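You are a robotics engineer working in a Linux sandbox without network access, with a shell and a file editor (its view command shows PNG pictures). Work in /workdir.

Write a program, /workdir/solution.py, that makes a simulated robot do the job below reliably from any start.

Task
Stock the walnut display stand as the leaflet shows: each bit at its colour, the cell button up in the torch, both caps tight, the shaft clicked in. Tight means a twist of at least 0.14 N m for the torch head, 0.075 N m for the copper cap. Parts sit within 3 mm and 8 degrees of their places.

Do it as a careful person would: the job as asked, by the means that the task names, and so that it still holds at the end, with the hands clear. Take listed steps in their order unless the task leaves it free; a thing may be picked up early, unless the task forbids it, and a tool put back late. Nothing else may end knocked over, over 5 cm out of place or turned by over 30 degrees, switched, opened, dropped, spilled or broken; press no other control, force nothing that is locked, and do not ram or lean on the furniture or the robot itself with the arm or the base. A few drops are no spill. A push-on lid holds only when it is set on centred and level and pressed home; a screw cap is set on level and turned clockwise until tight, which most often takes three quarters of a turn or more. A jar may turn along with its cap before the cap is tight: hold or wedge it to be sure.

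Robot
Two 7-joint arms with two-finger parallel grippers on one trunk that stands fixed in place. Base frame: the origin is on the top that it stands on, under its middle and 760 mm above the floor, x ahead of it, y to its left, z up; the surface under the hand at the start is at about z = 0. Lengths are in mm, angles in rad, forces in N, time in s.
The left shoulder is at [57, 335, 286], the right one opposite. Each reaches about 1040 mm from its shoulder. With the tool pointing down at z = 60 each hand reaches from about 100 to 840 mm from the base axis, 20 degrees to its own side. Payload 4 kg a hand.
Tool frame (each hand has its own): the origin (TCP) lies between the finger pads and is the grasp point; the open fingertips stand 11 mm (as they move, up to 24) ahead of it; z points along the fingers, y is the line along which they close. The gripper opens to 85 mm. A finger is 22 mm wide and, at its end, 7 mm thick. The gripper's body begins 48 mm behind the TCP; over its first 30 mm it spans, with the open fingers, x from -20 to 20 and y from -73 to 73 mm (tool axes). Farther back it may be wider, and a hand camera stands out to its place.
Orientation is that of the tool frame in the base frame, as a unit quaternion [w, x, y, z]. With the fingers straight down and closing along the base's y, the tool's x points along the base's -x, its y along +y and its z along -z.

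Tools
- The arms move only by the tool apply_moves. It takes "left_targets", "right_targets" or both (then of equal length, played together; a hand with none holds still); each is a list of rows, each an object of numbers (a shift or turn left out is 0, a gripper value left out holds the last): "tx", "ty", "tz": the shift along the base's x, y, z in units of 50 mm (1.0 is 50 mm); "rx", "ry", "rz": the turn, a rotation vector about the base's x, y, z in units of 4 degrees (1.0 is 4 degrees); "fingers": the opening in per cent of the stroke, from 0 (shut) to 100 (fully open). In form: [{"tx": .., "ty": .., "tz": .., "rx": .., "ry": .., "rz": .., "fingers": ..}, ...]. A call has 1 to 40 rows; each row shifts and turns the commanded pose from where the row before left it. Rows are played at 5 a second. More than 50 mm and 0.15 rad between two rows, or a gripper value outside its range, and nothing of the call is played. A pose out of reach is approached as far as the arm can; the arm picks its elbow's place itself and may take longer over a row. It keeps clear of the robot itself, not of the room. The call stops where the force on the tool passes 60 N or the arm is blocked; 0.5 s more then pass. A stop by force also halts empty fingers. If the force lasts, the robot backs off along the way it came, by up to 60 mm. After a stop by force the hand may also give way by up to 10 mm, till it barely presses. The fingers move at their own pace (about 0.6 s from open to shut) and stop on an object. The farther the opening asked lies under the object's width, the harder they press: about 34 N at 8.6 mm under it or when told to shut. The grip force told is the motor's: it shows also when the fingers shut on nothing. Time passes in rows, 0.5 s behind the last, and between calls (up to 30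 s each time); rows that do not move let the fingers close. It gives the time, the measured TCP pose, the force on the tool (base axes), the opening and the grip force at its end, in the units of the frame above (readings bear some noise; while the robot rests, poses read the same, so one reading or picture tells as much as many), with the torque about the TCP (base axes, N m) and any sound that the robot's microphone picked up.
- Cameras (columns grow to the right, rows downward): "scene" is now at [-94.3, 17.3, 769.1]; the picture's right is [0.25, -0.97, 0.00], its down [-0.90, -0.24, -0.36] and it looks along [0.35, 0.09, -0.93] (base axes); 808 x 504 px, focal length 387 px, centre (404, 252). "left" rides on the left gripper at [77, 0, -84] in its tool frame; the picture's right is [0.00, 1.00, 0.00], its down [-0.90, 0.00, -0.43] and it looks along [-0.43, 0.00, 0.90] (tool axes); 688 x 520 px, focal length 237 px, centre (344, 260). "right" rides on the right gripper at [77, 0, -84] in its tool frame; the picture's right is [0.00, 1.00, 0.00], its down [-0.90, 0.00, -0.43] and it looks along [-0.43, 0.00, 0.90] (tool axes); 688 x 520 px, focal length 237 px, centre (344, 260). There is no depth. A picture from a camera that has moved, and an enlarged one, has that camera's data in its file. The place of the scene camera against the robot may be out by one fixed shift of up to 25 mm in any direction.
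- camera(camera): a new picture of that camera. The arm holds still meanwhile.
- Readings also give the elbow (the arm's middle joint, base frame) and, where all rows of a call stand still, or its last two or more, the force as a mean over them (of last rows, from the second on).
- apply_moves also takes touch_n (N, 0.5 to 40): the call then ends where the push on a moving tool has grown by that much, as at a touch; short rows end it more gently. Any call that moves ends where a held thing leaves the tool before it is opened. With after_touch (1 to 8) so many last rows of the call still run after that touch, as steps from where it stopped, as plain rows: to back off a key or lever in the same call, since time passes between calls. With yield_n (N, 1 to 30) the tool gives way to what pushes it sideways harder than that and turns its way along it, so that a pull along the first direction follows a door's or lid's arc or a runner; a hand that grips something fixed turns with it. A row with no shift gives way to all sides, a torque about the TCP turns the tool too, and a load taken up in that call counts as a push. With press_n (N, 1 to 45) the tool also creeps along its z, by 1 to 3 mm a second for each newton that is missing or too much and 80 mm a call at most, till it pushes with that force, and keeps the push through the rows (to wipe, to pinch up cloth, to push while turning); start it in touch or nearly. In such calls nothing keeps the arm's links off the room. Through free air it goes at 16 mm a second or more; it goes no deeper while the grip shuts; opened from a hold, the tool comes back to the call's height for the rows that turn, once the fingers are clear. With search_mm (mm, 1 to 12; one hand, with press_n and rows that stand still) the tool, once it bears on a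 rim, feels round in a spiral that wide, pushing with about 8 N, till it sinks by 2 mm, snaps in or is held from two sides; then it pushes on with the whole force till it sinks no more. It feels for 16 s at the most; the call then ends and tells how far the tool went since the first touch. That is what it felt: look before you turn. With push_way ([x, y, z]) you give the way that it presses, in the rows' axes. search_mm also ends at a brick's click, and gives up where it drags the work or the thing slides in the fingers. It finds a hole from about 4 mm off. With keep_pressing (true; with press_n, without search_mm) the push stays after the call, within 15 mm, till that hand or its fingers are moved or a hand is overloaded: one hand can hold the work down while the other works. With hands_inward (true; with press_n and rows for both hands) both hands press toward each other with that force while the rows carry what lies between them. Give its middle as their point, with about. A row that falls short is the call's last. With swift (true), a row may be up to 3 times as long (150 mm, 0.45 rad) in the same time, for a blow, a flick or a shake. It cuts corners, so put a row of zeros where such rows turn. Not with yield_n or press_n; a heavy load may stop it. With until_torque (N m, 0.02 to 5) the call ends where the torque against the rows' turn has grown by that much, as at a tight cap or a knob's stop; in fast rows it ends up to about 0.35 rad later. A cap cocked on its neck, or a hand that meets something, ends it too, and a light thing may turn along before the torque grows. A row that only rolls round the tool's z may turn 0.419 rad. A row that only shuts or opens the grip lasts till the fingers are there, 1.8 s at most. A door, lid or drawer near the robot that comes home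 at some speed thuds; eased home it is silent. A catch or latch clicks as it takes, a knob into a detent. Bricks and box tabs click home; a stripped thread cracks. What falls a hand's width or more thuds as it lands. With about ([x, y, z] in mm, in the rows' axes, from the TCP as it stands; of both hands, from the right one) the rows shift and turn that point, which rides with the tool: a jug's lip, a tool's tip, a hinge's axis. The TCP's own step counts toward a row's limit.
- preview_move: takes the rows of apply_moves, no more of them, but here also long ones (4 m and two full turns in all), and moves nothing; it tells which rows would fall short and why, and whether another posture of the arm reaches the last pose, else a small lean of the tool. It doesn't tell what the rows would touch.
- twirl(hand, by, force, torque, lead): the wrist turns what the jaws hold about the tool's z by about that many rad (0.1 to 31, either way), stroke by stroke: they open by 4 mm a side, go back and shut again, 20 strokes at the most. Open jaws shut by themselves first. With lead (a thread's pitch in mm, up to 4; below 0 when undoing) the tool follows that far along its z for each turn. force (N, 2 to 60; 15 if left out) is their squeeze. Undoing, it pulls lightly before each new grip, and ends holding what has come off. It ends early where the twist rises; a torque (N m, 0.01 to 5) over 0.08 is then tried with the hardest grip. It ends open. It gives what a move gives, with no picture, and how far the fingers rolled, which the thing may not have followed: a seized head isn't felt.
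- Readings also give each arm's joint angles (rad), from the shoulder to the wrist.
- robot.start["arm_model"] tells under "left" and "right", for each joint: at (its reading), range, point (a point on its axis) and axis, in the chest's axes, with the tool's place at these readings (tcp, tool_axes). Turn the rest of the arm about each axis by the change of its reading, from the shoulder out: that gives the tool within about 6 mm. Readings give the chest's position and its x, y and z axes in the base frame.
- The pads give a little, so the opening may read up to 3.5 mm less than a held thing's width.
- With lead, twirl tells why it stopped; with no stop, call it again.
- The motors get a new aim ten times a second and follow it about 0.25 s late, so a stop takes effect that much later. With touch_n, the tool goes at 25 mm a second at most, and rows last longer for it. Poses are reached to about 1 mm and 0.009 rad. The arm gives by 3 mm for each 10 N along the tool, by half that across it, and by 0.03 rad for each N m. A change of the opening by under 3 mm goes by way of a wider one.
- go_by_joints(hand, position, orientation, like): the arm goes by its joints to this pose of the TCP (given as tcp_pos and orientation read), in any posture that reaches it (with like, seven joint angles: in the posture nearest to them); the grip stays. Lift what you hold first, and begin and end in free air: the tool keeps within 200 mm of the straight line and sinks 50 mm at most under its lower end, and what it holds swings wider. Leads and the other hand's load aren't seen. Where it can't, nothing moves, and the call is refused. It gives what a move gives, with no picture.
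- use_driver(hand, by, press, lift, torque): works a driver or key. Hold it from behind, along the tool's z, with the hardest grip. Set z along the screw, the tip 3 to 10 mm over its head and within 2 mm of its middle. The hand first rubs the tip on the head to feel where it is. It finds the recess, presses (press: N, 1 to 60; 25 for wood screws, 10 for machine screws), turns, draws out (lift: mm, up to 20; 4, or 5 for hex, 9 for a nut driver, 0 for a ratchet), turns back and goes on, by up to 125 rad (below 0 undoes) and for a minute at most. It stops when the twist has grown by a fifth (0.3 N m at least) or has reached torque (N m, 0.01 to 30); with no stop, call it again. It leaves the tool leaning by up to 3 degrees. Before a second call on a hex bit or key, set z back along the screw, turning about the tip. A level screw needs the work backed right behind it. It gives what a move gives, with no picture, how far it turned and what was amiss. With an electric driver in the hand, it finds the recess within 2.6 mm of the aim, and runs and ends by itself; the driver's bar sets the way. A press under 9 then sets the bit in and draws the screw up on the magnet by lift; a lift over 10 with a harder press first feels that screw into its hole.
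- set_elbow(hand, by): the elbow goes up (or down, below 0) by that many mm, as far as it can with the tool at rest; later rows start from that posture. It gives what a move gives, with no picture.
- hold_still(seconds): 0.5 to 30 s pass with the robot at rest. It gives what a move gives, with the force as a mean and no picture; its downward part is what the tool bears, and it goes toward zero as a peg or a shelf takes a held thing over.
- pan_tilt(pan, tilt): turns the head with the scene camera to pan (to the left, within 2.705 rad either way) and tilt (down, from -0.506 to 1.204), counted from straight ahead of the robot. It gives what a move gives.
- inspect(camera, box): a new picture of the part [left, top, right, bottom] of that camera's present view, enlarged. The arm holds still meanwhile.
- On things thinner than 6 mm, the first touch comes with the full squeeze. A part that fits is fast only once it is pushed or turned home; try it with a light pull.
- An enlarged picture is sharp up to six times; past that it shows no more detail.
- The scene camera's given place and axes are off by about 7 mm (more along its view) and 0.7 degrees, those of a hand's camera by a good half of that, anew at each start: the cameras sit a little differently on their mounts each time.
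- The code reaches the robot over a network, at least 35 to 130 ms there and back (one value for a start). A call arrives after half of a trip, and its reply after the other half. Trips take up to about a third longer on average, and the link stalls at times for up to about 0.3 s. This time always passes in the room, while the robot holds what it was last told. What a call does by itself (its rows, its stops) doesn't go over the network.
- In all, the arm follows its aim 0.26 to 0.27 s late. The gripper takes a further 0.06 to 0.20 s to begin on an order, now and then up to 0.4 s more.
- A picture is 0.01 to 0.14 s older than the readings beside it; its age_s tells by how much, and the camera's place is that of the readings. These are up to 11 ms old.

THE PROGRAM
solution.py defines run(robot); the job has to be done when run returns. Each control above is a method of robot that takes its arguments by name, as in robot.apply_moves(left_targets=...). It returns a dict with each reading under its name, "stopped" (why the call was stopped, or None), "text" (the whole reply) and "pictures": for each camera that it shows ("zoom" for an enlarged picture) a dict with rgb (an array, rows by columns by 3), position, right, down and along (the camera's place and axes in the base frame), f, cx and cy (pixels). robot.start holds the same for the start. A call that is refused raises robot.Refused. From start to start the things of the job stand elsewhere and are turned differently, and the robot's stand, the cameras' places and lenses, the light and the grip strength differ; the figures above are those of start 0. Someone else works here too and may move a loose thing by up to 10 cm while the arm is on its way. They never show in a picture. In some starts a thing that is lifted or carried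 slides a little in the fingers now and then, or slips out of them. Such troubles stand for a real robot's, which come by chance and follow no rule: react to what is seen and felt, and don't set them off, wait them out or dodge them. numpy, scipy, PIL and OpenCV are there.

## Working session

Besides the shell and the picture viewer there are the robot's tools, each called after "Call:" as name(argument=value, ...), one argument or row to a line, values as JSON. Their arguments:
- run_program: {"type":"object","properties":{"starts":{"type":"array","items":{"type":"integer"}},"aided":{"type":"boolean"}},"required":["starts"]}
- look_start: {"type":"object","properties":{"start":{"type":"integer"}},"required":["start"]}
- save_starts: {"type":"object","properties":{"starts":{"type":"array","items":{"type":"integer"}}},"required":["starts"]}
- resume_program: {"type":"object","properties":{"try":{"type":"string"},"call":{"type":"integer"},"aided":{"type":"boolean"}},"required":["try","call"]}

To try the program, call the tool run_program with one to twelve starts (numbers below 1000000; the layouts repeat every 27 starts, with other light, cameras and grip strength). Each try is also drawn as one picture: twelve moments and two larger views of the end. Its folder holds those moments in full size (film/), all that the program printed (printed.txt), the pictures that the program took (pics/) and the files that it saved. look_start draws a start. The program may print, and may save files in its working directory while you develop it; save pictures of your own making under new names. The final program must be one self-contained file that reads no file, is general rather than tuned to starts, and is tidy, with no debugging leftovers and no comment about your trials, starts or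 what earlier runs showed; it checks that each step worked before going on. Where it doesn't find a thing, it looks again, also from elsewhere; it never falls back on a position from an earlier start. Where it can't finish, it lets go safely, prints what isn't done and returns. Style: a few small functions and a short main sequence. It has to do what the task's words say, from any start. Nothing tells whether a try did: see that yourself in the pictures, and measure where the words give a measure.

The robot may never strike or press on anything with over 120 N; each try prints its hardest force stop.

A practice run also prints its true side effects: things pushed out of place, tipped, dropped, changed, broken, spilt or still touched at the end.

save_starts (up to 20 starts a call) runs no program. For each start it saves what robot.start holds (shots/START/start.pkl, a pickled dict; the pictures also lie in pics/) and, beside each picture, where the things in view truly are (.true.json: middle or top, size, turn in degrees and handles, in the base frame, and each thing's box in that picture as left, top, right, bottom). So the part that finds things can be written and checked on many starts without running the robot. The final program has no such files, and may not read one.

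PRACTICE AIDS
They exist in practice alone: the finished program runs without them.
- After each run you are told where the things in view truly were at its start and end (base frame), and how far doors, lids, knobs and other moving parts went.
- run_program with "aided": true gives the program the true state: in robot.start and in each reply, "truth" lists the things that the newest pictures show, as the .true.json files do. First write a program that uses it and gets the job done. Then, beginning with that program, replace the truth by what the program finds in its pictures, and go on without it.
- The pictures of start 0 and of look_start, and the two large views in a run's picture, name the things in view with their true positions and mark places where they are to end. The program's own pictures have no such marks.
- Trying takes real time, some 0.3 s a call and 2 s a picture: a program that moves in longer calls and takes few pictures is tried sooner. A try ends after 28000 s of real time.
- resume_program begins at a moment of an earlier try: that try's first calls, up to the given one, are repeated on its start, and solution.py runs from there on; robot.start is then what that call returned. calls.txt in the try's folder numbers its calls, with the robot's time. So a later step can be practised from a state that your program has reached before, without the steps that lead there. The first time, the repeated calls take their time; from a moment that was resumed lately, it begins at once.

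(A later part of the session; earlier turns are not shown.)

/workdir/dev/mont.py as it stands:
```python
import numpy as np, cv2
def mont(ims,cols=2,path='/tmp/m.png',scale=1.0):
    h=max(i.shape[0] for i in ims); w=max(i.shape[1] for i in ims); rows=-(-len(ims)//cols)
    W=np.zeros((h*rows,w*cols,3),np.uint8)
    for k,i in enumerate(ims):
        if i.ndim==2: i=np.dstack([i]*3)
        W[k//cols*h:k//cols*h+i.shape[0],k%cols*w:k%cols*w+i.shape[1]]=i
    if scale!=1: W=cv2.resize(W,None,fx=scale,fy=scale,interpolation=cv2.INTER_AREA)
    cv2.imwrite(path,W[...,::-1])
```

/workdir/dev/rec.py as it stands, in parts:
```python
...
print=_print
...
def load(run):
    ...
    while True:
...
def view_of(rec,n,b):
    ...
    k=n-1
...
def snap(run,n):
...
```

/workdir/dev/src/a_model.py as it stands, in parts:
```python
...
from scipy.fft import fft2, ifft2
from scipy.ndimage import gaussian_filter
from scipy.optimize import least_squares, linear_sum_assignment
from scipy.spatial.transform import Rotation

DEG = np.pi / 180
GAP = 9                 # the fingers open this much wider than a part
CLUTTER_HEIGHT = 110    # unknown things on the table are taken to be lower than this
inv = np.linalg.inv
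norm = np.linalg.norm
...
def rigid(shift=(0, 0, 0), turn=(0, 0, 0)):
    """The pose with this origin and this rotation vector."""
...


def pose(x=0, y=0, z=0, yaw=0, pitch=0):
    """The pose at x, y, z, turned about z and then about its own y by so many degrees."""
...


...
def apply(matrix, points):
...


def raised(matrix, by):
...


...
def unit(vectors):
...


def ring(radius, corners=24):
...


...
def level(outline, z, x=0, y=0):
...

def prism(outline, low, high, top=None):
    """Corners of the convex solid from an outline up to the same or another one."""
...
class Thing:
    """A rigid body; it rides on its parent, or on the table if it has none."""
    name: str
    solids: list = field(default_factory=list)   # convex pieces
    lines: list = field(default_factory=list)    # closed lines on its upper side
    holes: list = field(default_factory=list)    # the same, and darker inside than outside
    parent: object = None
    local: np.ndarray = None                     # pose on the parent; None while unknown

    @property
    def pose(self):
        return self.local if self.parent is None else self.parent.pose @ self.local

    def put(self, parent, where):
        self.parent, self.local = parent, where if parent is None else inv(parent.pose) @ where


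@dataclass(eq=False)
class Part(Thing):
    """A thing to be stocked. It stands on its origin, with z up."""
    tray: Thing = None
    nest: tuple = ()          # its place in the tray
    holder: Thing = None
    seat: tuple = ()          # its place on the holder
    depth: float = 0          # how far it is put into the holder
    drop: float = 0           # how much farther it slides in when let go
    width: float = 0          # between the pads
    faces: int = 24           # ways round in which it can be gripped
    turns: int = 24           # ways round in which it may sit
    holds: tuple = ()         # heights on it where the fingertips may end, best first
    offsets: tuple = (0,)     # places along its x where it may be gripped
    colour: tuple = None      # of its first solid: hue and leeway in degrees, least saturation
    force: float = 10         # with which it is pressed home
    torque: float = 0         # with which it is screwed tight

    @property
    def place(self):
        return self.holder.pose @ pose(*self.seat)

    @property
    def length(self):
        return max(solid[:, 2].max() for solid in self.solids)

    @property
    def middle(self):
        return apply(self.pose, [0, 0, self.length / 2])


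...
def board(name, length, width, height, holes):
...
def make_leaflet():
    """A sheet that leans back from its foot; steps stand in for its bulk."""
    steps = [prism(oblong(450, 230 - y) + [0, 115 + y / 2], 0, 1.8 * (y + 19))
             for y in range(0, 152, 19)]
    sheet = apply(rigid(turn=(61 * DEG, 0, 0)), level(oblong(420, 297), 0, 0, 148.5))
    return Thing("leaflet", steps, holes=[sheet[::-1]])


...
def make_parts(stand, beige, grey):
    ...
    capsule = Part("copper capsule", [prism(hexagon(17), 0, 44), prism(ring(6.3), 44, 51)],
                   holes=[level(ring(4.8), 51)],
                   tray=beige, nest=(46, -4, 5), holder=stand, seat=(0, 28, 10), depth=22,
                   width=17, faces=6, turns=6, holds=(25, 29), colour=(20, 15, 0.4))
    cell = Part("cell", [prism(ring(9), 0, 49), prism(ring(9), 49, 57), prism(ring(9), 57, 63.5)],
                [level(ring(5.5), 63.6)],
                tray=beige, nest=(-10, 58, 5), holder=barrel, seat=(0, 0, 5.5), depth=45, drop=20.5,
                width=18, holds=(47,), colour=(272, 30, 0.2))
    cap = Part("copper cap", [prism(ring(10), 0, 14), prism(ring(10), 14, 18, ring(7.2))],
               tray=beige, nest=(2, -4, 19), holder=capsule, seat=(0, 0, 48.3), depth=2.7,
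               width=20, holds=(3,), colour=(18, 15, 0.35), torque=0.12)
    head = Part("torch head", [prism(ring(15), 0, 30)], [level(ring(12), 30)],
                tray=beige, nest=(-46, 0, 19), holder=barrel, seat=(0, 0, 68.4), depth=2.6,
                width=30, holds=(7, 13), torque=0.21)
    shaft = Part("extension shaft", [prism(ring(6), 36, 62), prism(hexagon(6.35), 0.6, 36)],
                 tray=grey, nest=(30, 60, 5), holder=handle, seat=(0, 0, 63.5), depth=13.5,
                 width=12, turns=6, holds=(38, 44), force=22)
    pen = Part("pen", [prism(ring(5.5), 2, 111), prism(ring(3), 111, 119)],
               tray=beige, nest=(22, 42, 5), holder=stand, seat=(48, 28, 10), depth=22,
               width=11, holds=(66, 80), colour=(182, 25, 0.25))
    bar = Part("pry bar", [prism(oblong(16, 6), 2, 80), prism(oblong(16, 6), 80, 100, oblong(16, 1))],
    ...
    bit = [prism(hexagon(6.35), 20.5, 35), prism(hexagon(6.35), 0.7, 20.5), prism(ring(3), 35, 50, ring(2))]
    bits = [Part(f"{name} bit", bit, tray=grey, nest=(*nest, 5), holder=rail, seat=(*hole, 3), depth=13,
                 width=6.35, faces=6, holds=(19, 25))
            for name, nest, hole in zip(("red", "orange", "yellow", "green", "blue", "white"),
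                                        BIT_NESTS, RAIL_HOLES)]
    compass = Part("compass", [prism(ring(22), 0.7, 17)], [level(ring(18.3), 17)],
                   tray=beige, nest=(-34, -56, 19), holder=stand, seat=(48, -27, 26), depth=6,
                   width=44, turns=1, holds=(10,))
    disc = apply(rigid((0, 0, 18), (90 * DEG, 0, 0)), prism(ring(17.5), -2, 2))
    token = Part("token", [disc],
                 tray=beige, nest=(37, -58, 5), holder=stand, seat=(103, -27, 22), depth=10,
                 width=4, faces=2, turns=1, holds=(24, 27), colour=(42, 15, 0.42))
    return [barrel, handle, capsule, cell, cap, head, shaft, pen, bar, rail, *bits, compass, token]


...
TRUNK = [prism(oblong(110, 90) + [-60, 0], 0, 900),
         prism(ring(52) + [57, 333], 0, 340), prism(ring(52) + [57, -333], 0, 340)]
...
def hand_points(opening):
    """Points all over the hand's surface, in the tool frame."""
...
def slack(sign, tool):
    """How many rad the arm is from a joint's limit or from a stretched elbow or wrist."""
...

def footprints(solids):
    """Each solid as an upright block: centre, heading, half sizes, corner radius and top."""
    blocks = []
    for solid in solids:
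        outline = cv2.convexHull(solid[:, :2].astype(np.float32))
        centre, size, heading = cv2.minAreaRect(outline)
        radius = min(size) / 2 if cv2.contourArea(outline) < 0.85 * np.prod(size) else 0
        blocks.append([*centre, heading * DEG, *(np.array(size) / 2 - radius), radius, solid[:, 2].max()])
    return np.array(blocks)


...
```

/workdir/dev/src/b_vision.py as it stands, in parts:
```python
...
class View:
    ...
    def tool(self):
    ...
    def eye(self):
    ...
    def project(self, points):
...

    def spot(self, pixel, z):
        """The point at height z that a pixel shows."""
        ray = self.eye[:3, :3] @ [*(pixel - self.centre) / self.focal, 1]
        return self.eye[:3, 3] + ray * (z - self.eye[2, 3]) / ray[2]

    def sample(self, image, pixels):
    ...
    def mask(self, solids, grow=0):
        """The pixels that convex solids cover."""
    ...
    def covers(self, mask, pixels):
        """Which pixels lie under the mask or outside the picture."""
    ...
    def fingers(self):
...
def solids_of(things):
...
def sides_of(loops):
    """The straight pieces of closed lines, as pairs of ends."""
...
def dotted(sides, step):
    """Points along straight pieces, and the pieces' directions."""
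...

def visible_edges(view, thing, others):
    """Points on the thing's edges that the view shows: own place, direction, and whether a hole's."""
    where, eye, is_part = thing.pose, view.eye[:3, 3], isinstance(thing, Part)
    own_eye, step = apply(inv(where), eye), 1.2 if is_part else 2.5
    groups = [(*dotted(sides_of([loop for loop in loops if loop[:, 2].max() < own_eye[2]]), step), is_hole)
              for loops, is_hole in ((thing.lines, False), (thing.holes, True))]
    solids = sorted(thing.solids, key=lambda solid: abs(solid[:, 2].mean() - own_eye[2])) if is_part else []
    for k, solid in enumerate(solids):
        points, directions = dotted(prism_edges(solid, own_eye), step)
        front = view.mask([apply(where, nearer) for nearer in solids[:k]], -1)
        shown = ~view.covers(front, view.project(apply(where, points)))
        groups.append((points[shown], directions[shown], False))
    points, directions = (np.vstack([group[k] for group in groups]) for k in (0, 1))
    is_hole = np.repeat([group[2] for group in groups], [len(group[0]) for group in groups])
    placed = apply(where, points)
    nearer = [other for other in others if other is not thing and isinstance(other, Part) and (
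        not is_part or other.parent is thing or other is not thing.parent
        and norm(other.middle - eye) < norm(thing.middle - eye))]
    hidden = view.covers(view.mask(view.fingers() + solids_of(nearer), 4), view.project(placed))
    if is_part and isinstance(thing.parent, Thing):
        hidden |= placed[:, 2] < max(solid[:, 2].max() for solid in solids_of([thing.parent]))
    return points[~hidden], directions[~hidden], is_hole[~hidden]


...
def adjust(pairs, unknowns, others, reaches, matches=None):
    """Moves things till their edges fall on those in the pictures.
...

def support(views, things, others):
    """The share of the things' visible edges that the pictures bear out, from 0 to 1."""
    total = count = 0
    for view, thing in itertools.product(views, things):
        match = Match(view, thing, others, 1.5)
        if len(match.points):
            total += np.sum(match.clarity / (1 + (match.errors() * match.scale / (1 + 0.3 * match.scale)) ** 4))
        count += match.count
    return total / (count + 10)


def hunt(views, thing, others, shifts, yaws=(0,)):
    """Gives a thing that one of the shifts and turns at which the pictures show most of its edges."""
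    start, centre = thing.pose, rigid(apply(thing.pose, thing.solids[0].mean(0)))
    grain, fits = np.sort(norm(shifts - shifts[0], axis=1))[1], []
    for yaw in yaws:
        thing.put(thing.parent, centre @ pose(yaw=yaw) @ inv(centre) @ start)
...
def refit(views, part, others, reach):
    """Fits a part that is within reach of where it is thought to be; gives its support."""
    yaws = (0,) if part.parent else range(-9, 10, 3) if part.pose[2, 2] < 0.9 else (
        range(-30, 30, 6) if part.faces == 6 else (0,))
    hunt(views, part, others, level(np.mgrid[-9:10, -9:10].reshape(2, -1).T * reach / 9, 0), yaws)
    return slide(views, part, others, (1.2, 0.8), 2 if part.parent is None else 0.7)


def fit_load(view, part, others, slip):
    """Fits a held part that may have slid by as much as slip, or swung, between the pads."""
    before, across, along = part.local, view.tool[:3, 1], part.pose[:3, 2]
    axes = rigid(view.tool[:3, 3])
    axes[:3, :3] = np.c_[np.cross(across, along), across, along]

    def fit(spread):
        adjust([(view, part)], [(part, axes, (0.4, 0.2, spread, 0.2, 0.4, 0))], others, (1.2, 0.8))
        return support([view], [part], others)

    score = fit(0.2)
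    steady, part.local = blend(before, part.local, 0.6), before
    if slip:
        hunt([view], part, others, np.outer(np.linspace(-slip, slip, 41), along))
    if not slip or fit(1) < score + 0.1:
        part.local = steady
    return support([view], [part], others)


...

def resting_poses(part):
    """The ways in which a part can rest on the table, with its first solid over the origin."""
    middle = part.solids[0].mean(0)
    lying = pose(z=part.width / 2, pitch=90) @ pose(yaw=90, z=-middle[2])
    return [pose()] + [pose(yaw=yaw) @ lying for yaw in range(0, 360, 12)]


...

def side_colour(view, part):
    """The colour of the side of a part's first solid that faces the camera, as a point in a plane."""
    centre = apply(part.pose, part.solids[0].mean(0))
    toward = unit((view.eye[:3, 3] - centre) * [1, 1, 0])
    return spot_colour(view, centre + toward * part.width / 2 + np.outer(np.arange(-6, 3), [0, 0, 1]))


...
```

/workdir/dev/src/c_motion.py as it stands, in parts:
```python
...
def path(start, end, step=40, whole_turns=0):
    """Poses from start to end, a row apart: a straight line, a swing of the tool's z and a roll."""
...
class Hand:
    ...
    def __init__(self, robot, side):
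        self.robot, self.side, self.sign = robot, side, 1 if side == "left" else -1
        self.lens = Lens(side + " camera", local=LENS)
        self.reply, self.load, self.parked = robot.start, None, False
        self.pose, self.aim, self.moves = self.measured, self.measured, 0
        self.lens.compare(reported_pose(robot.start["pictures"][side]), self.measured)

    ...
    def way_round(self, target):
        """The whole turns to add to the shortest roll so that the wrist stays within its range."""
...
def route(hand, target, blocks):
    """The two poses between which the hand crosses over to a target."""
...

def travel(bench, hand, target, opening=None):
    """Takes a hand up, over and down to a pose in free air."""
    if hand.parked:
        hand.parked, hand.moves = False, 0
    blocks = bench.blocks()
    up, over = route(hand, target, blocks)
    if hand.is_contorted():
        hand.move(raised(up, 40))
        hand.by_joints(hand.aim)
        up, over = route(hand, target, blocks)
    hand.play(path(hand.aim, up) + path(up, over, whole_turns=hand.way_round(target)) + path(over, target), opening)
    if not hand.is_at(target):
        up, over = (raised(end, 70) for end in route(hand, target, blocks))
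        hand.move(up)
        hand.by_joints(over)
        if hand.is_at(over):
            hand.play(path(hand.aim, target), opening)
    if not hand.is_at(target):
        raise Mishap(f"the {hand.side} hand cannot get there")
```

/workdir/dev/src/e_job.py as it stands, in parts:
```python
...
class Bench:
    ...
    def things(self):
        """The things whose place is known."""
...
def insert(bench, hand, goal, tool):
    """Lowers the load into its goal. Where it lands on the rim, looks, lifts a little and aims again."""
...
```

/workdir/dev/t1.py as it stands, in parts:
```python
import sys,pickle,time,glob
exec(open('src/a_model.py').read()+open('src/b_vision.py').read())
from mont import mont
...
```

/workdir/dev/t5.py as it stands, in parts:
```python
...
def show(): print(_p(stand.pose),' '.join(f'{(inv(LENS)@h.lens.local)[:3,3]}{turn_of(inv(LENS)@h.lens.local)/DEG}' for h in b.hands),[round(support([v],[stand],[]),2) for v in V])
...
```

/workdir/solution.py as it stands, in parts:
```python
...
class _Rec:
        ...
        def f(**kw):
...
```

View /tmp/m.png

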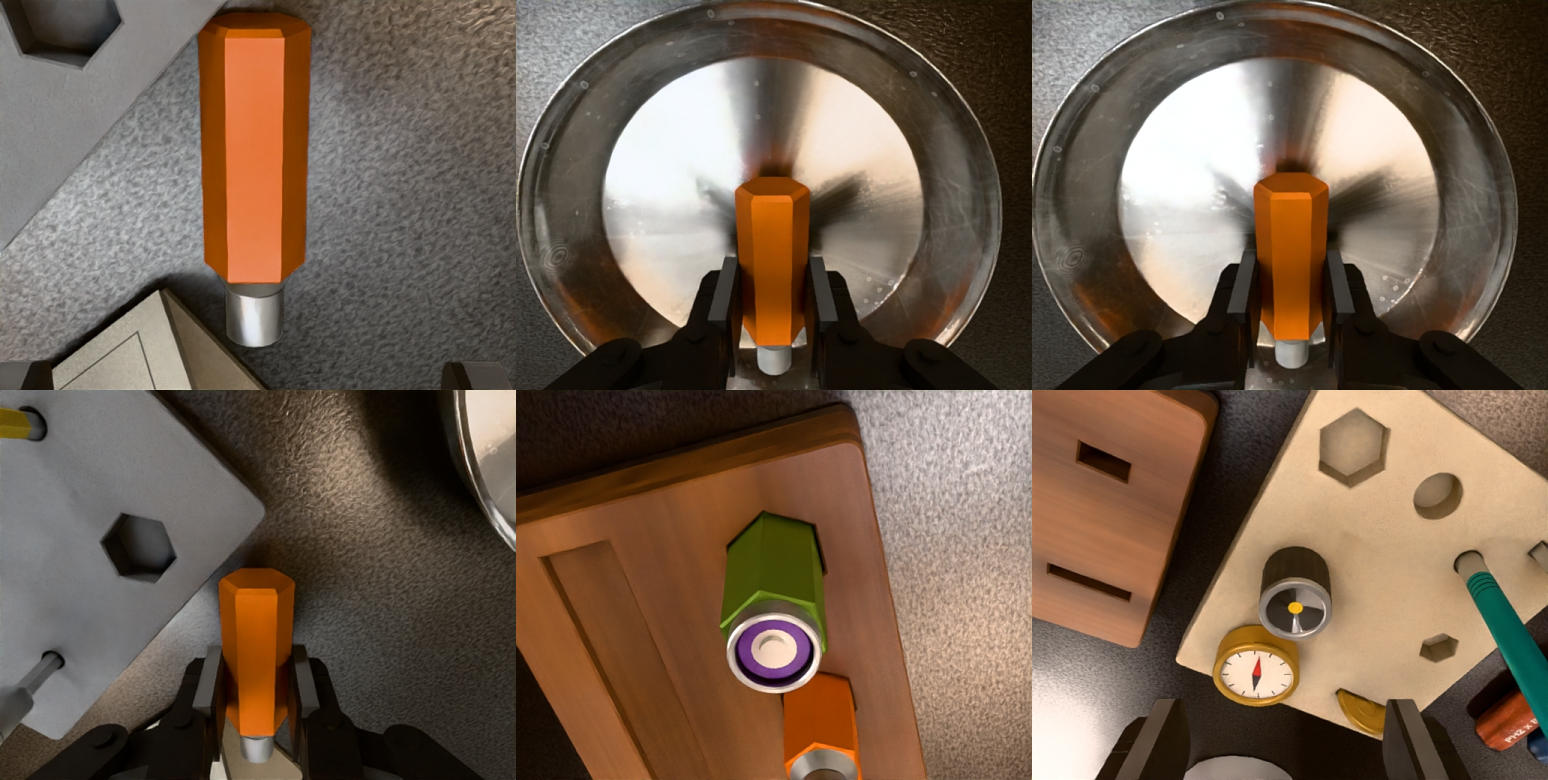

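```bash
cd /workdir/dev
cat > t8.py <<'E'
exec(open('rec.py').read())
import os
def bare(view, things):
    root = np.sqrt(cv2.GaussianBlur(view.rgb, (0, 0), 1.0) + 15)
    steep = norm(np.dstack([cv2.Sobel(root, -1, *order) for order in ((1, 0), (0, 1))]), axis=2) / 8
    known = view.mask(solids_of(things), 4)
    edges = cv2.dilate((steep > TH).astype(np.uint8), np.ones((3, 3), np.uint8)) > 0
    _, labels = cv2.connectedComponents((known | ~edges).astype(np.uint8), connectivity=4)
    return np.isin(labels, labels[known])
def clutter(views, things, leaflet):
    grid = np.stack(np.meshgrid(np.arange(0, 700, 5), np.arange(-650, 650, 5), np.arange(3, 130, 6), indexing="ij"), -1)
    free = seen = 0
    for view in views:
        pixels = view.project(grid.reshape(-1, 3))
        shown = ~view.covers(view.mask(view.fingers() + solids_of([leaflet]), 4), pixels)
        free, seen = free + shown * view.covers(bare(view, things), pixels), seen + shown
    taken = (free <= 0.25 * seen).reshape(grid.shape[:3])
    return 6 * np.cumprod(taken, 2).sum(2)
TH=float(sys.argv[1]); ims=[]
for run,ns,sn in (('017_start49',(364,365,368,369,372,373),None),('017_start37',(33,34,42,43,48,49),None)):
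    rec=load(run); S=sorted(int(f[:-4]) for f in os.listdir(f'/workdir/runs/{run}/snap')); b=snap(run,min(S,key=lambda s:abs(s-ns[0])))
    V=[view_of(rec,n,b) for n in ns]; th=b.things(); t=time.time()
    H=clutter(V,th,b.leaflet); print(time.time()-t)
    for v in (V[0],V[3]): ims.append(np.where(bare(v,th)[...,None],v.raw,v.raw//2+np.uint8([120,0,120])))
    ims.append(cv2.resize(cv2.applyColorMap((H[::-1,::-1]*2).clip(0,255).astype('u1'),cv2.COLORMAP_TURBO)[...,::-1],(688,370),interpolation=0))
mont(ims,3,scale=.8)
E
python3 t8.py 0.12
```

```text
1.667494535446167
1.515627384185791
```

View /tmp/m.png

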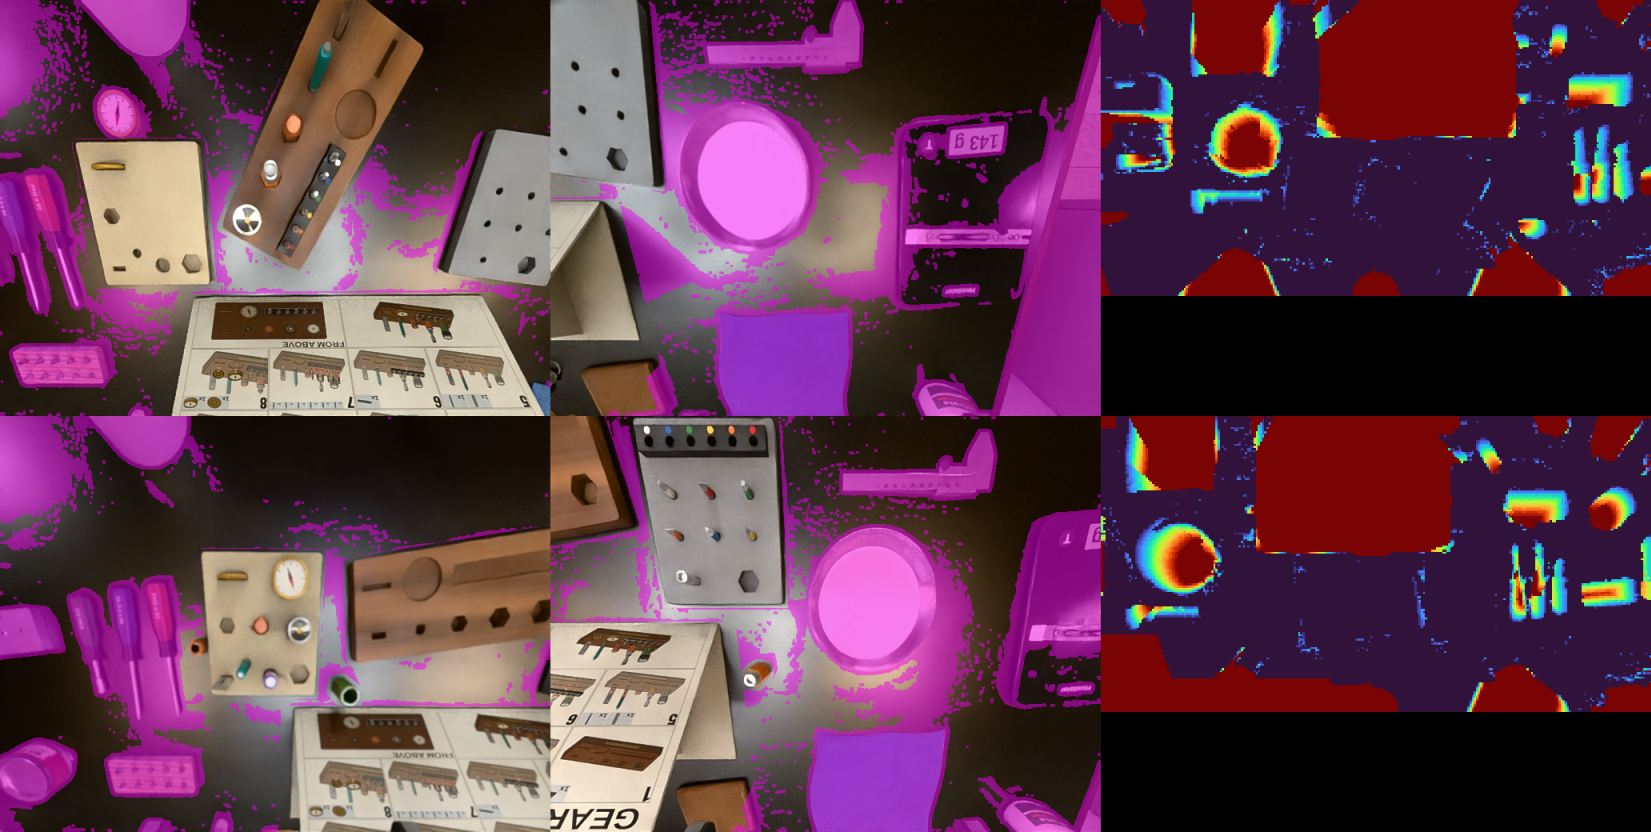

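```bash
cd /workdir/dev; df -h /workdir | tail -1; python3 - <<'E'
import re
p='src/a_model.py'; s=open(p).read()
def rep(a,b,cnt=1):
    global s
    assert s.count(a)>=1,a
    s=s.replace(a,b) if cnt==0 else s.replace(a,b,cnt)
rep("from scipy.ndimage import gaussian_filter\n","from scipy.ndimage import gaussian_filter, grey_dilation, grey_opening\n")
rep("from scipy.spatial.transform","from scipy.spatial import ConvexHull\nfrom scipy.spatial.transform")
rep("CLUTTER_HEIGHT = 110    # unknown things on the table are taken to be lower than this\n","")
rep("lines: list = field(default_factory=list)    # closed lines on its upper side","lines: list = field(default_factory=list)    # closed lines on its upper side, or under its foot")
rep('''    """A thing to be stocked. It stands on its origin, with z up."""''','''    """A thing to be stocked. Its axis is z, and its foot is at its origin."""''')
rep('''    width: float = 0          # between the pads
''','')
rep('''    holds: tuple = ()         # heights on it where the fingertips may end, best first''','''    holds: tuple = ()         # heights over its origin where the fingertips may end, best first''')
rep('''    @property
    def place(self):
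        return self.holder.pose @ pose(*self.seat)

    @property
    def length(self):
        return max(solid[:, 2].max() for solid in self.solids)

    @property
    def middle(self):
        return apply(self.pose, [0, 0, self.length / 2])
''','''    @property
    def corners(self):
        return np.vstack(self.solids)

    @property
    def size(self):
        return np.ptp(self.corners, axis=0)

    @property
    def centre(self):
        return np.array([0, 0, self.corners[:, 2].max() / 2])

    @property
    def middle(self):
        return apply(self.pose, self.centre)

    @property
    def seated_up(self):
        """Its own direction that is up when it is in its seat."""
        return pose(*self.seat)[2, :3]
''')
s=re.sub(r'width=[0-9.]+, ','',s)
rep('''    return Thing("leaflet", steps, holes=[sheet[::-1]])''','''    return Thing("leaflet", steps, holes=[sheet[::-1]])''')
rep('''prism(ring(10), 14, 18, ring(7.2))],
''','''prism(ring(10), 14, 18, ring(7.2))],
               holes=[level(ring(6.8), 0)[::-1]],
''')
rep('''[level(ring(12), 30)],
''','''[level(ring(12), 30)], [level(ring(12), 0)[::-1]],
''')
rep('''    disc = apply(rigid((0, 0, 18), (90 * DEG, 0, 0)), prism(ring(17.5), -2, 2))
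    token = Part("token", [disc],
                 tray=beige, nest=(37, -58, 5), holder=stand, seat=(103, -27, 22), depth=10,
                 faces=2, turns=1, holds=(24, 27), colour=(42, 15, 0.42))
''','''    token = Part("token", [prism(ring(17.5), 0, 4)],
                 tray=beige, nest=(37, -60, 23, 90, 90), holder=stand, seat=(103, -29, 40, 90, 90), depth=10,
                 holds=(6, 9), colour=(42, 15, 0.42))
''')
i=s.index('def footprints(solids):')
s=s[:i]+'''# ---------------------------------------------------------------- what is in the way

CELL = 5    # of the map of the table
GROUND = np.stack(np.meshgrid(np.arange(-100, 700, CELL), np.arange(-700, 700, CELL), 0, indexing="ij"), -1)[:, :, 0]


def map_value(chart, points):
    cells = np.round((points - GROUND[0, 0])[:, :2] / CELL).astype(int)
    return chart[tuple(np.clip(cells, 0, np.array(chart.shape) - 1).T)]


def footprints(solids):
    """Each solid as an upright block: centre, heading, half sizes, corner radius and top."""
    blocks = []
    for solid in solids:
        outline = cv2.convexHull(solid[:, :2].astype(np.float32))
        centre, size, heading = cv2.minAreaRect(outline)
        radius = min(size) / 2 if cv2.contourArea(outline) < 0.85 * np.prod(size) else 0
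        blocks.append([*centre, heading * DEG, *(np.array(size) / 2 - radius), radius, solid[:, 2].max()])
    return np.reshape(blocks, (-1, 7))


def distances(points, block):
    """How far points are beside a block and above it."""
    x, y, heading, half_x, half_y, radius, top = block
    dx, dy, dz = (points - [x, y, top]).T
    u = np.abs(dx * np.cos(heading) + dy * np.sin(heading)) - half_x
    v = np.abs(dy * np.cos(heading) - dx * np.sin(heading)) - half_y
    return np.maximum(np.hypot(np.maximum(u, 0), np.maximum(v, 0)) - radius, 0), np.maximum(dz, 0)


class Obstacles:
    """Known solids, and a map of how high the unknown things on the table may be."""

    def __init__(self, solids, clutter):
        self.blocks, self.body, self.clutter = footprints(solids), footprints(TRUNK), clutter

    def crowding(self, tool, opening, horizon=8):
        """0 if the hand has room in a pose, more as it gets tight, and infinite if it would touch."""
        points = apply(raised(tool, 0.7), hand_points(round(opening)))
        blocks, low, high = np.vstack([self.blocks, self.body]), points.min(0), points.max(0)
        extents = np.hypot(blocks[:, 3:4], blocks[:, 4:5]) + blocks[:, 5:6] + horizon
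        near = np.all((low[:2] - extents < blocks[:, :2]) & (blocks[:, :2] < high[:2] + extents), axis=1)
        gaps = [low[2]]
        for block in blocks[near & (blocks[:, -1] + horizon > low[2])]:
            gaps.append(np.hypot(*distances(points[points[:, 2] < block[-1] + horizon], block)).min())
        if min(gaps) < 1.2:
            return np.inf
        buried = np.count_nonzero(map_value(self.clutter, points) > points[:, 2])
        return np.sum(np.maximum(horizon - np.array(gaps), 0) ** 2) / 16 + np.sqrt(buried) / 2

    def headroom(self, points):
        """How far points must rise to be well above everything."""
        rises = [np.max(map_value(grey_dilation(self.clutter, 7), points) + 20 - points[:, 2])]
        for block in self.blocks:
            low = points[points[:, 2] < block[-1] + 15]
            rises.append(block[-1] + 15 - low[distances(low, block)[0] < 20, 2].min(initial=np.inf))
        return max(rises)

    def room(self):
        """A map of the distance to the nearest thing."""
        taken = self.clutter > 0
        for block in [*self.blocks, *self.body]:
            taken |= distances(GROUND.reshape(-1, 3), block)[0].reshape(taken.shape) == 0
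        return CELL * cv2.distanceTransform((~taken).astype(np.uint8), cv2.DIST_L2, 3)


'''
open(p,'w').write(s)
E
grep -n "width\|length" src/*.py | grep -v "half_width" | cut -c1-170
```

```text
/dev/vda        252G  4.7G   77G   6% /
src/a_model.py:75:def oblong(length, width):
src/a_model.py:76:    return np.array([[1, -1], [1, 1], [-1, 1], [-1, -1]]) * [length / 2, width / 2]
src/a_model.py:168:def board(name, length, width, height, holes):
src/a_model.py:169:    lines = [level(oblong(length, width), height)]
src/a_model.py:170:    return Thing(name, [prism(oblong(length, width), 0, height)], lines,
src/b_vision.py:317:    lying = pose(z=part.width / 2, pitch=90) @ pose(yaw=90, z=-middle[2])
src/b_vision.py:328:    width = max(3, int(5 * view.focal / norm(part.middle - view.eye[:3, 3])))
src/b_vision.py:329:    whole, body = (np.pad(mask[y:y + h, x:x + w], width).astype(np.float32) for mask in (whole, body))
src/b_vision.py:330:    band = cv2.dilate(whole, np.ones((2 * width + 1,) * 2, np.uint8)) - whole
src/b_vision.py:331:    pad = width + search
src/b_vision.py:346:        if not (0.5 * part.width < across < 4 * part.width and 40 < x < 640 and abs(y) < 600):
src/b_vision.py:373:    return spot_colour(view, centre + toward * part.width / 2 + np.outer(np.arange(-6, 3), [0, 0, 1]))
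src/c_motion.py:88:        if self.load and self.opening < self.load.width / 2:
src/d_plan.py:19:    span: float         # the part's width between the pads
src/d_plan.py:39:            aside = np.sign(lean) * (11 * abs(cosine) - min(part.width / 2 - 1.8, 10))
src/d_plan.py:40:        hold = hold if abs(lean) < 70 else part.length / 2 - 11
src/e_job.py:300:    grip = pose(z=part.holds[0] + 1) @ DOWN @ pose(z=-fingertip(part.width))
src/e_job.py:306:                + sum(strain(hand, tool) + crowding(tool, part.width + GAP, blocks) for tool in sweep))
src/e_job.py:312:    travel(bench, hand, hover_over(tool, part.width), part.width + GAP + 4)
src/e_job.py:313:    hand.move(raised(tool, part.length), 20)
src/e_job.py:318:    hand.grip(part.width + GAP + 4)
src/e_job.py:319:    hand.move(hover_over(hand.aim, part.width), 15)
```

```bash
cd /workdir/dev; python3 - <<'E'
p='src/b_vision.py'; s=open(p).read()
def rep(a,b):
    global s
    assert s.count(a)==1,a
    s=s.replace(a,b)
rep('''    def spot(self, pixel, z):
        """The point at height z that a pixel shows."""
        ray = self.eye[:3, :3] @ [*(pixel - self.centre) / self.focal, 1]
        return self.eye[:3, 3] + ray * (z - self.eye[2, 3]) / ray[2]
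''','''    def spots(self, z):
        """The points at height z that the pixels show."""
        slopes = (np.indices(self.size).T - self.centre) / self.focal
        rays = np.insert(slopes, 2, 1, axis=2) @ self.eye[:3, :3].T
        return self.eye[:3, 3] + rays * (z - self.eye[2, 3]) / rays[..., 2:]
''')
rep('''    groups = [(*dotted(sides_of([loop for loop in loops if loop[:, 2].max() < own_eye[2]]), step), is_hole)
              for loops, is_hole in ((thing.lines, False), (thing.holes, True))]
''','''    groups = [(*dotted(sides_of([loop for loop in loops if not 0 <= own_eye[2] / (loop[:, 2].max() - 0.01) <= 1
                                 and (own_eye[2] > 0) == loop[:, 2].any()]), step), is_hole)
              for loops, is_hole in ((thing.lines, False), (thing.holes, True))]
''')
rep('''    groups = [(*dotted(sides_of([loop for loop in loops if not 0 <= own_eye[2] / (loop[:, 2].max() - 0.01) <= 1
                                 and (own_eye[2] > 0) == loop[:, 2].any()]), step), is_hole)
              for loops, is_hole in ((thing.lines, False), (thing.holes, True))]
''','''    groups = [(*dotted(sides_of([loop for loop in loops if faces_eye(loop, own_eye)]), step), is_hole)
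              for loops, is_hole in ((thing.lines, False), (thing.holes, True))]
''')
rep('''def visible_edges(view''','''def faces_eye(loop, eye):
    return eye[2] > loop[:, 2].max() if loop[:, 2].any() else eye[2] < 0


def behind(view, board, points):
    """Which points the face of the stand, a tray or the leaflet hides."""
    face = apply(board.pose, (board.lines + board.holes)[0])
    normal = np.cross(face[1] - face[0], face[2] - face[1])
    beyond = ((points - face[0]) @ normal) * ((view.eye[:3, 3] - face[0]) @ normal) < 0
    return beyond & view.covers(view.mask([face]), view.project(points)) if beyond.any() else beyond


def visible_edges(view''')
rep('''    if is_part and isinstance(thing.parent, Thing):
        hidden |= placed[:, 2] < max(solid[:, 2].max() for solid in solids_of([thing.parent]))
''','''    for other in others if is_part else ():
        if not isinstance(other, Part):
            hidden |= behind(view, other, placed)
        elif other is thing.parent:
            hidden |= placed[:, 2] < apply(other.pose, other.corners)[:, 2].max()
''')
rep('''def support(views, things, others):
    """The share of the things' visible edges that the pictures bear out, from 0 to 1."""
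''','''def tally(views, things, others):
    """How many points on the things' visible edges the pictures bear out, and how many there are."""
''')
rep('''        count += match.count
    return total / (count + 10)
''','''        count += match.count
    return total, count


def support(views, things, others):
    """The share of the things' visible edges that the pictures bear out, from 0 to 1."""
    total, count = tally(views, things, others)
    return total / (count + 10)
''')
rep('''    yaws = (0,) if part.parent else range(-9, 10, 3) if part.pose[2, 2] < 0.9 else (
        range(-30, 30, 6) if part.faces == 6 else (0,))
''','''    yaws = (0,) if part.parent else range(-9, 10, 3)
''')
rep('''    before, across, along = part.local, view.tool[:3, 1], part.pose[:3, 2]
''','''    before, across = part.local, view.tool[:3, 1]
    along = unit([0, 0, 1] - across[2] * across)
''')
i=s.index('def resting_poses(part):'); j=s.index('def side_colour(')
s=s[:i]+'''def novelty(view, earlier=None, gone=()):
    """How much each pixel differs from an earlier picture, from 0 to 1.

    Without one, and where it shows solids that are gone, a pixel is compared with those round it.
    """
    before = cv2.medianBlur(view.rgb.astype(np.uint8), 81).astype(np.float32)
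    if earlier:
        kept = ~view.mask(gone, 4)
        before[kept] = earlier.sample(earlier.rgb, earlier.project(view.spots(15)))[kept]
    now, before = np.sqrt(view.rgb + 15), np.sqrt(before + 15)
    step = now - np.clip(now, cv2.erode(before, None), cv2.dilate(before, None))
    grey = step.mean(2, keepdims=True)
    size = norm(grey + 2 * (step - grey), axis=2)
    return size ** 2 / (size ** 2 + 1)


def cue(view, marks, ignored):
    """A view with two layers: where a part may be, and where this can be told at all."""
    valid = np.pad(~view.mask(view.fingers() + ignored, 2)[1:-1, 1:-1], 1)
    return view, np.dstack([marks * valid, valid]).astype(np.float32)


@functools.lru_cache(None)
def body_and_halo(part):
    """80 points inside a part and 120 a little outside it, counted from its centre."""
    points = np.random.default_rng(0).uniform(part.corners.min(0) - 6, part.corners.max(0) + 6, (9000, 3))
    outside = np.min([(np.insert(points, 3, 1, axis=1) @ ConvexHull(solid).equations.T).max(1)
                      for solid in part.solids], axis=0)
    return np.vstack([points[outside < 0][:80], points[outside > 2.5][:120]]) - part.centre


def contrast(cues, part, turns, middles):
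    """For many poses of a part: how much more the cues mark its body than what is round it."""
    points = middles[:, None] + body_and_halo(part) @ turns.transpose(0, 2, 1)
    total = sum(view.sample(layers, view.project(points)) for view, layers in cues)
    body, halo = total[:, :80].mean(1).T, total[:, 80:].mean(1).T
    return (body[0] - body[1] * halo[0] / (halo[1] + 0.01)) / (body[1] + 1)


def marked_spots(cues, part):
    """Points over the table at which the cues meet in a patch of about the part's width, best first."""
    points = np.stack(np.meshgrid(range(20, 660, 4), range(-620, 620, 4), range(3, 60, 8), indexing="ij"), -1)
    total, blur = 0, np.median(part.size) / 4
    for view, layers in cues:
        sharp, broad = (cv2.GaussianBlur(layers, (0, 0), sigma) for sigma in (blur, 3 * blur + 3))
        sharp[..., 0] -= sharp[..., 1] * broad[..., 0] / (broad[..., 1] + 0.01)
        total = total + view.sample(sharp, view.project(points))
    merit = total[..., 0] / (total[..., 1] + 1)
    while merit.max() > 0.05:
        spot = points[np.unravel_index(merit.argmax(), merit.shape)]
        merit[norm(points - spot, axis=3) < 15 + part.size.max() / 2] = 0
        yield spot


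def outline_fits(cues, part, spot):
    """Poses near a spot in which the part covers what the cues mark, with their scores.

    Ten swarms, on the foot, on the head and lying in eight directions, each breed their best poses.
    """
    random = np.random.default_rng(0)
    rests = np.repeat([(0, 0), (0, 180), *((yaw, 90) for yaw in range(0, 360, 45))], 64, axis=0)
    turns = Rotation.from_euler("ZYZ", np.c_[rests, random.uniform(0, 360, 640)], degrees=True)
    middles = np.tile(spot, (640, 1))
    for spread in np.geomspace(1, 0.04, 16):
        turns = Rotation.from_rotvec(random.normal(0, spread / 5, (640, 3))) * turns
        middles = middles + turns.apply(random.normal(0, spread * (3 + part.size / 6), (640, 3)))
        lowest = (middles[:, 2:] + turns.as_matrix()[:, 2] @ (part.corners - part.centre).T).min(1)
        middles[:, 2] += np.clip(lowest, 0, 45) - lowest
        scores = contrast(cues, part, turns.as_matrix(), middles)
        best = np.argsort(-scores.reshape(10, 64))[:, :8] + 64 * np.arange(10)[:, None]
        turns, middles = turns[np.repeat(best, 8)], middles[np.repeat(best, 8)]
    return [(score, rigid(middle, turn) @ rigid(-part.centre))
            for score, middle, turn in zip(scores[best[:, 0]], middles[::64], turns[::64].as_rotvec())]


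def sightings(cues, part):
    """Up to three places where the part may be, each as a list of its likely poses there."""
    places = [sorted(outline_fits(cues, part, spot), key=lambda fit: -fit[0])
              for spot in itertools.islice(marked_spots(cues, part), 6)]
    places.sort(key=lambda fits: -fits[0][0])
    return [[guess for score, guess in fits if score > 0.75 * fits[0][0]]
            for fits in places[:3] if fits[0][0] > max(0.5 * places[0][0][0], 0.08)]


def fit_freely(views, part, others, guesses):
    """Gives the part that pose near the guesses which explains most edges; gives its support."""
    def fit(guess, reaches):
        part.put(None, guess)
        axes = part.pose @ rigid(part.centre)
        adjust([(view, part) for view in views], [(part, axes, (4, 4, 4, 8, 8, 8))], others, reaches)
        total, count = tally(views, [part], others)
        return total - 0.3 * count, part.pose

    rolls = {24: (0,), 6: (0, 20, 40), 2: (0, 90, 180, 270)}[part.faces]
    fits = sorted((fit(guess @ pose(yaw=roll), (3, 1.5)) for guess in guesses for roll in rolls),
                  key=lambda fit: -fit[0])
    part.local = max((fit(guess, (1.5, 1, 0.7)) for _, guess in fits[:3]), key=lambda fit: fit[0])[1]
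    return support(views, [part], others)


def bare(view, things):
    """The pixels that show known things, or the plain table that they stand on."""
    root = np.sqrt(view.rgb + 15)
    root = cv2.GaussianBlur(root, (0, 0), 1) - cv2.GaussianBlur(root, (0, 0), 6)
    steep = norm(np.dstack(np.gradient(root, axis=(0, 1))), axis=2) > 0.13
    known = view.mask(solids_of(things), 4)
    _, patches = cv2.connectedComponents(known | 1 - cv2.dilate(steep.astype(np.uint8), None), connectivity=4)
    return np.isin(patches, patches[known])


def map_clutter(views, things, screen):
    """How high unknown things may be: space is free where the views see through it to bare table."""
    heights = np.arange(3, 130, 6)
    points = (GROUND[:, :, None] + np.outer(heights, [0, 0, 1])).reshape(-1, 3)
    free = seen = 0
    for view in views:
        pixels = view.project(points)
        shown = ~view.covers(view.mask(view.fingers() + screen, 4), pixels)
        free, seen = free + (shown & view.covers(bare(view, things), pixels)), seen + shown
    taken = (free <= seen / 4).reshape(*GROUND.shape[:2], -1)
    return grey_opening(6 * np.cumprod(taken, axis=2).sum(2), 2)


'''+s[j:]
rep("toward * part.width / 2","toward * part.size[1] / 2")
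open(p,'w').write(s)

p='src/c_motion.py'; s=open(p).read()
rep('''        self.reply, self.load, self.parked = robot.start, None, False
''','''        self.reply, self.load, self.span, self.parked = robot.start, None, 0, False
''')
rep("self.opening < self.load.width / 2","self.opening < self.span / 2")
i=s.index('def headroom('); j=s.index('def travel(')
s=s[:i]+'''def route(hand, target, obstacles):
    """The corners of a low way over to a target that keeps the hand and its load clear of everything."""
    points = hand_points(round(hand.opening))[::3]
    if hand.load:
        points = np.vstack([points, apply(hand.load.local, hand.load.corners)])
    lowest = min(hand.aim[2, 3], target[2, 3])
    start, end = (raised(where, lowest - where[2, 3]) for where in (hand.aim, target))
    straight = [start, *path(start, end, 30, hand.way_round(target))]
    bulge = np.outer(np.sin(np.linspace(0, np.pi, len(straight))), unit(np.cross((end - start)[:3, 3], [0, 0, 1])))
    ways = []
    for aside in (0, -40, 40, -80, 80) if hand.load and len(straight) > 4 else (0,):
        poses = [rigid(aside * shift) @ where for shift, where in zip(bulge, straight)]
        rise = max(obstacles.headroom(np.vstack([apply(where, points) for where in poses])), 0)
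        if not aside or min(slack(hand.sign, raised(where, rise)) for where in poses) > 0.15:
            ways.append((rise + abs(aside) / 3, [raised(where, rise) for where in poses]))
    return min(ways, key=lambda way: way[0])[1]


'''+s[j:]
open(p,'w').write(s)
E
```

```text
(no output)
```

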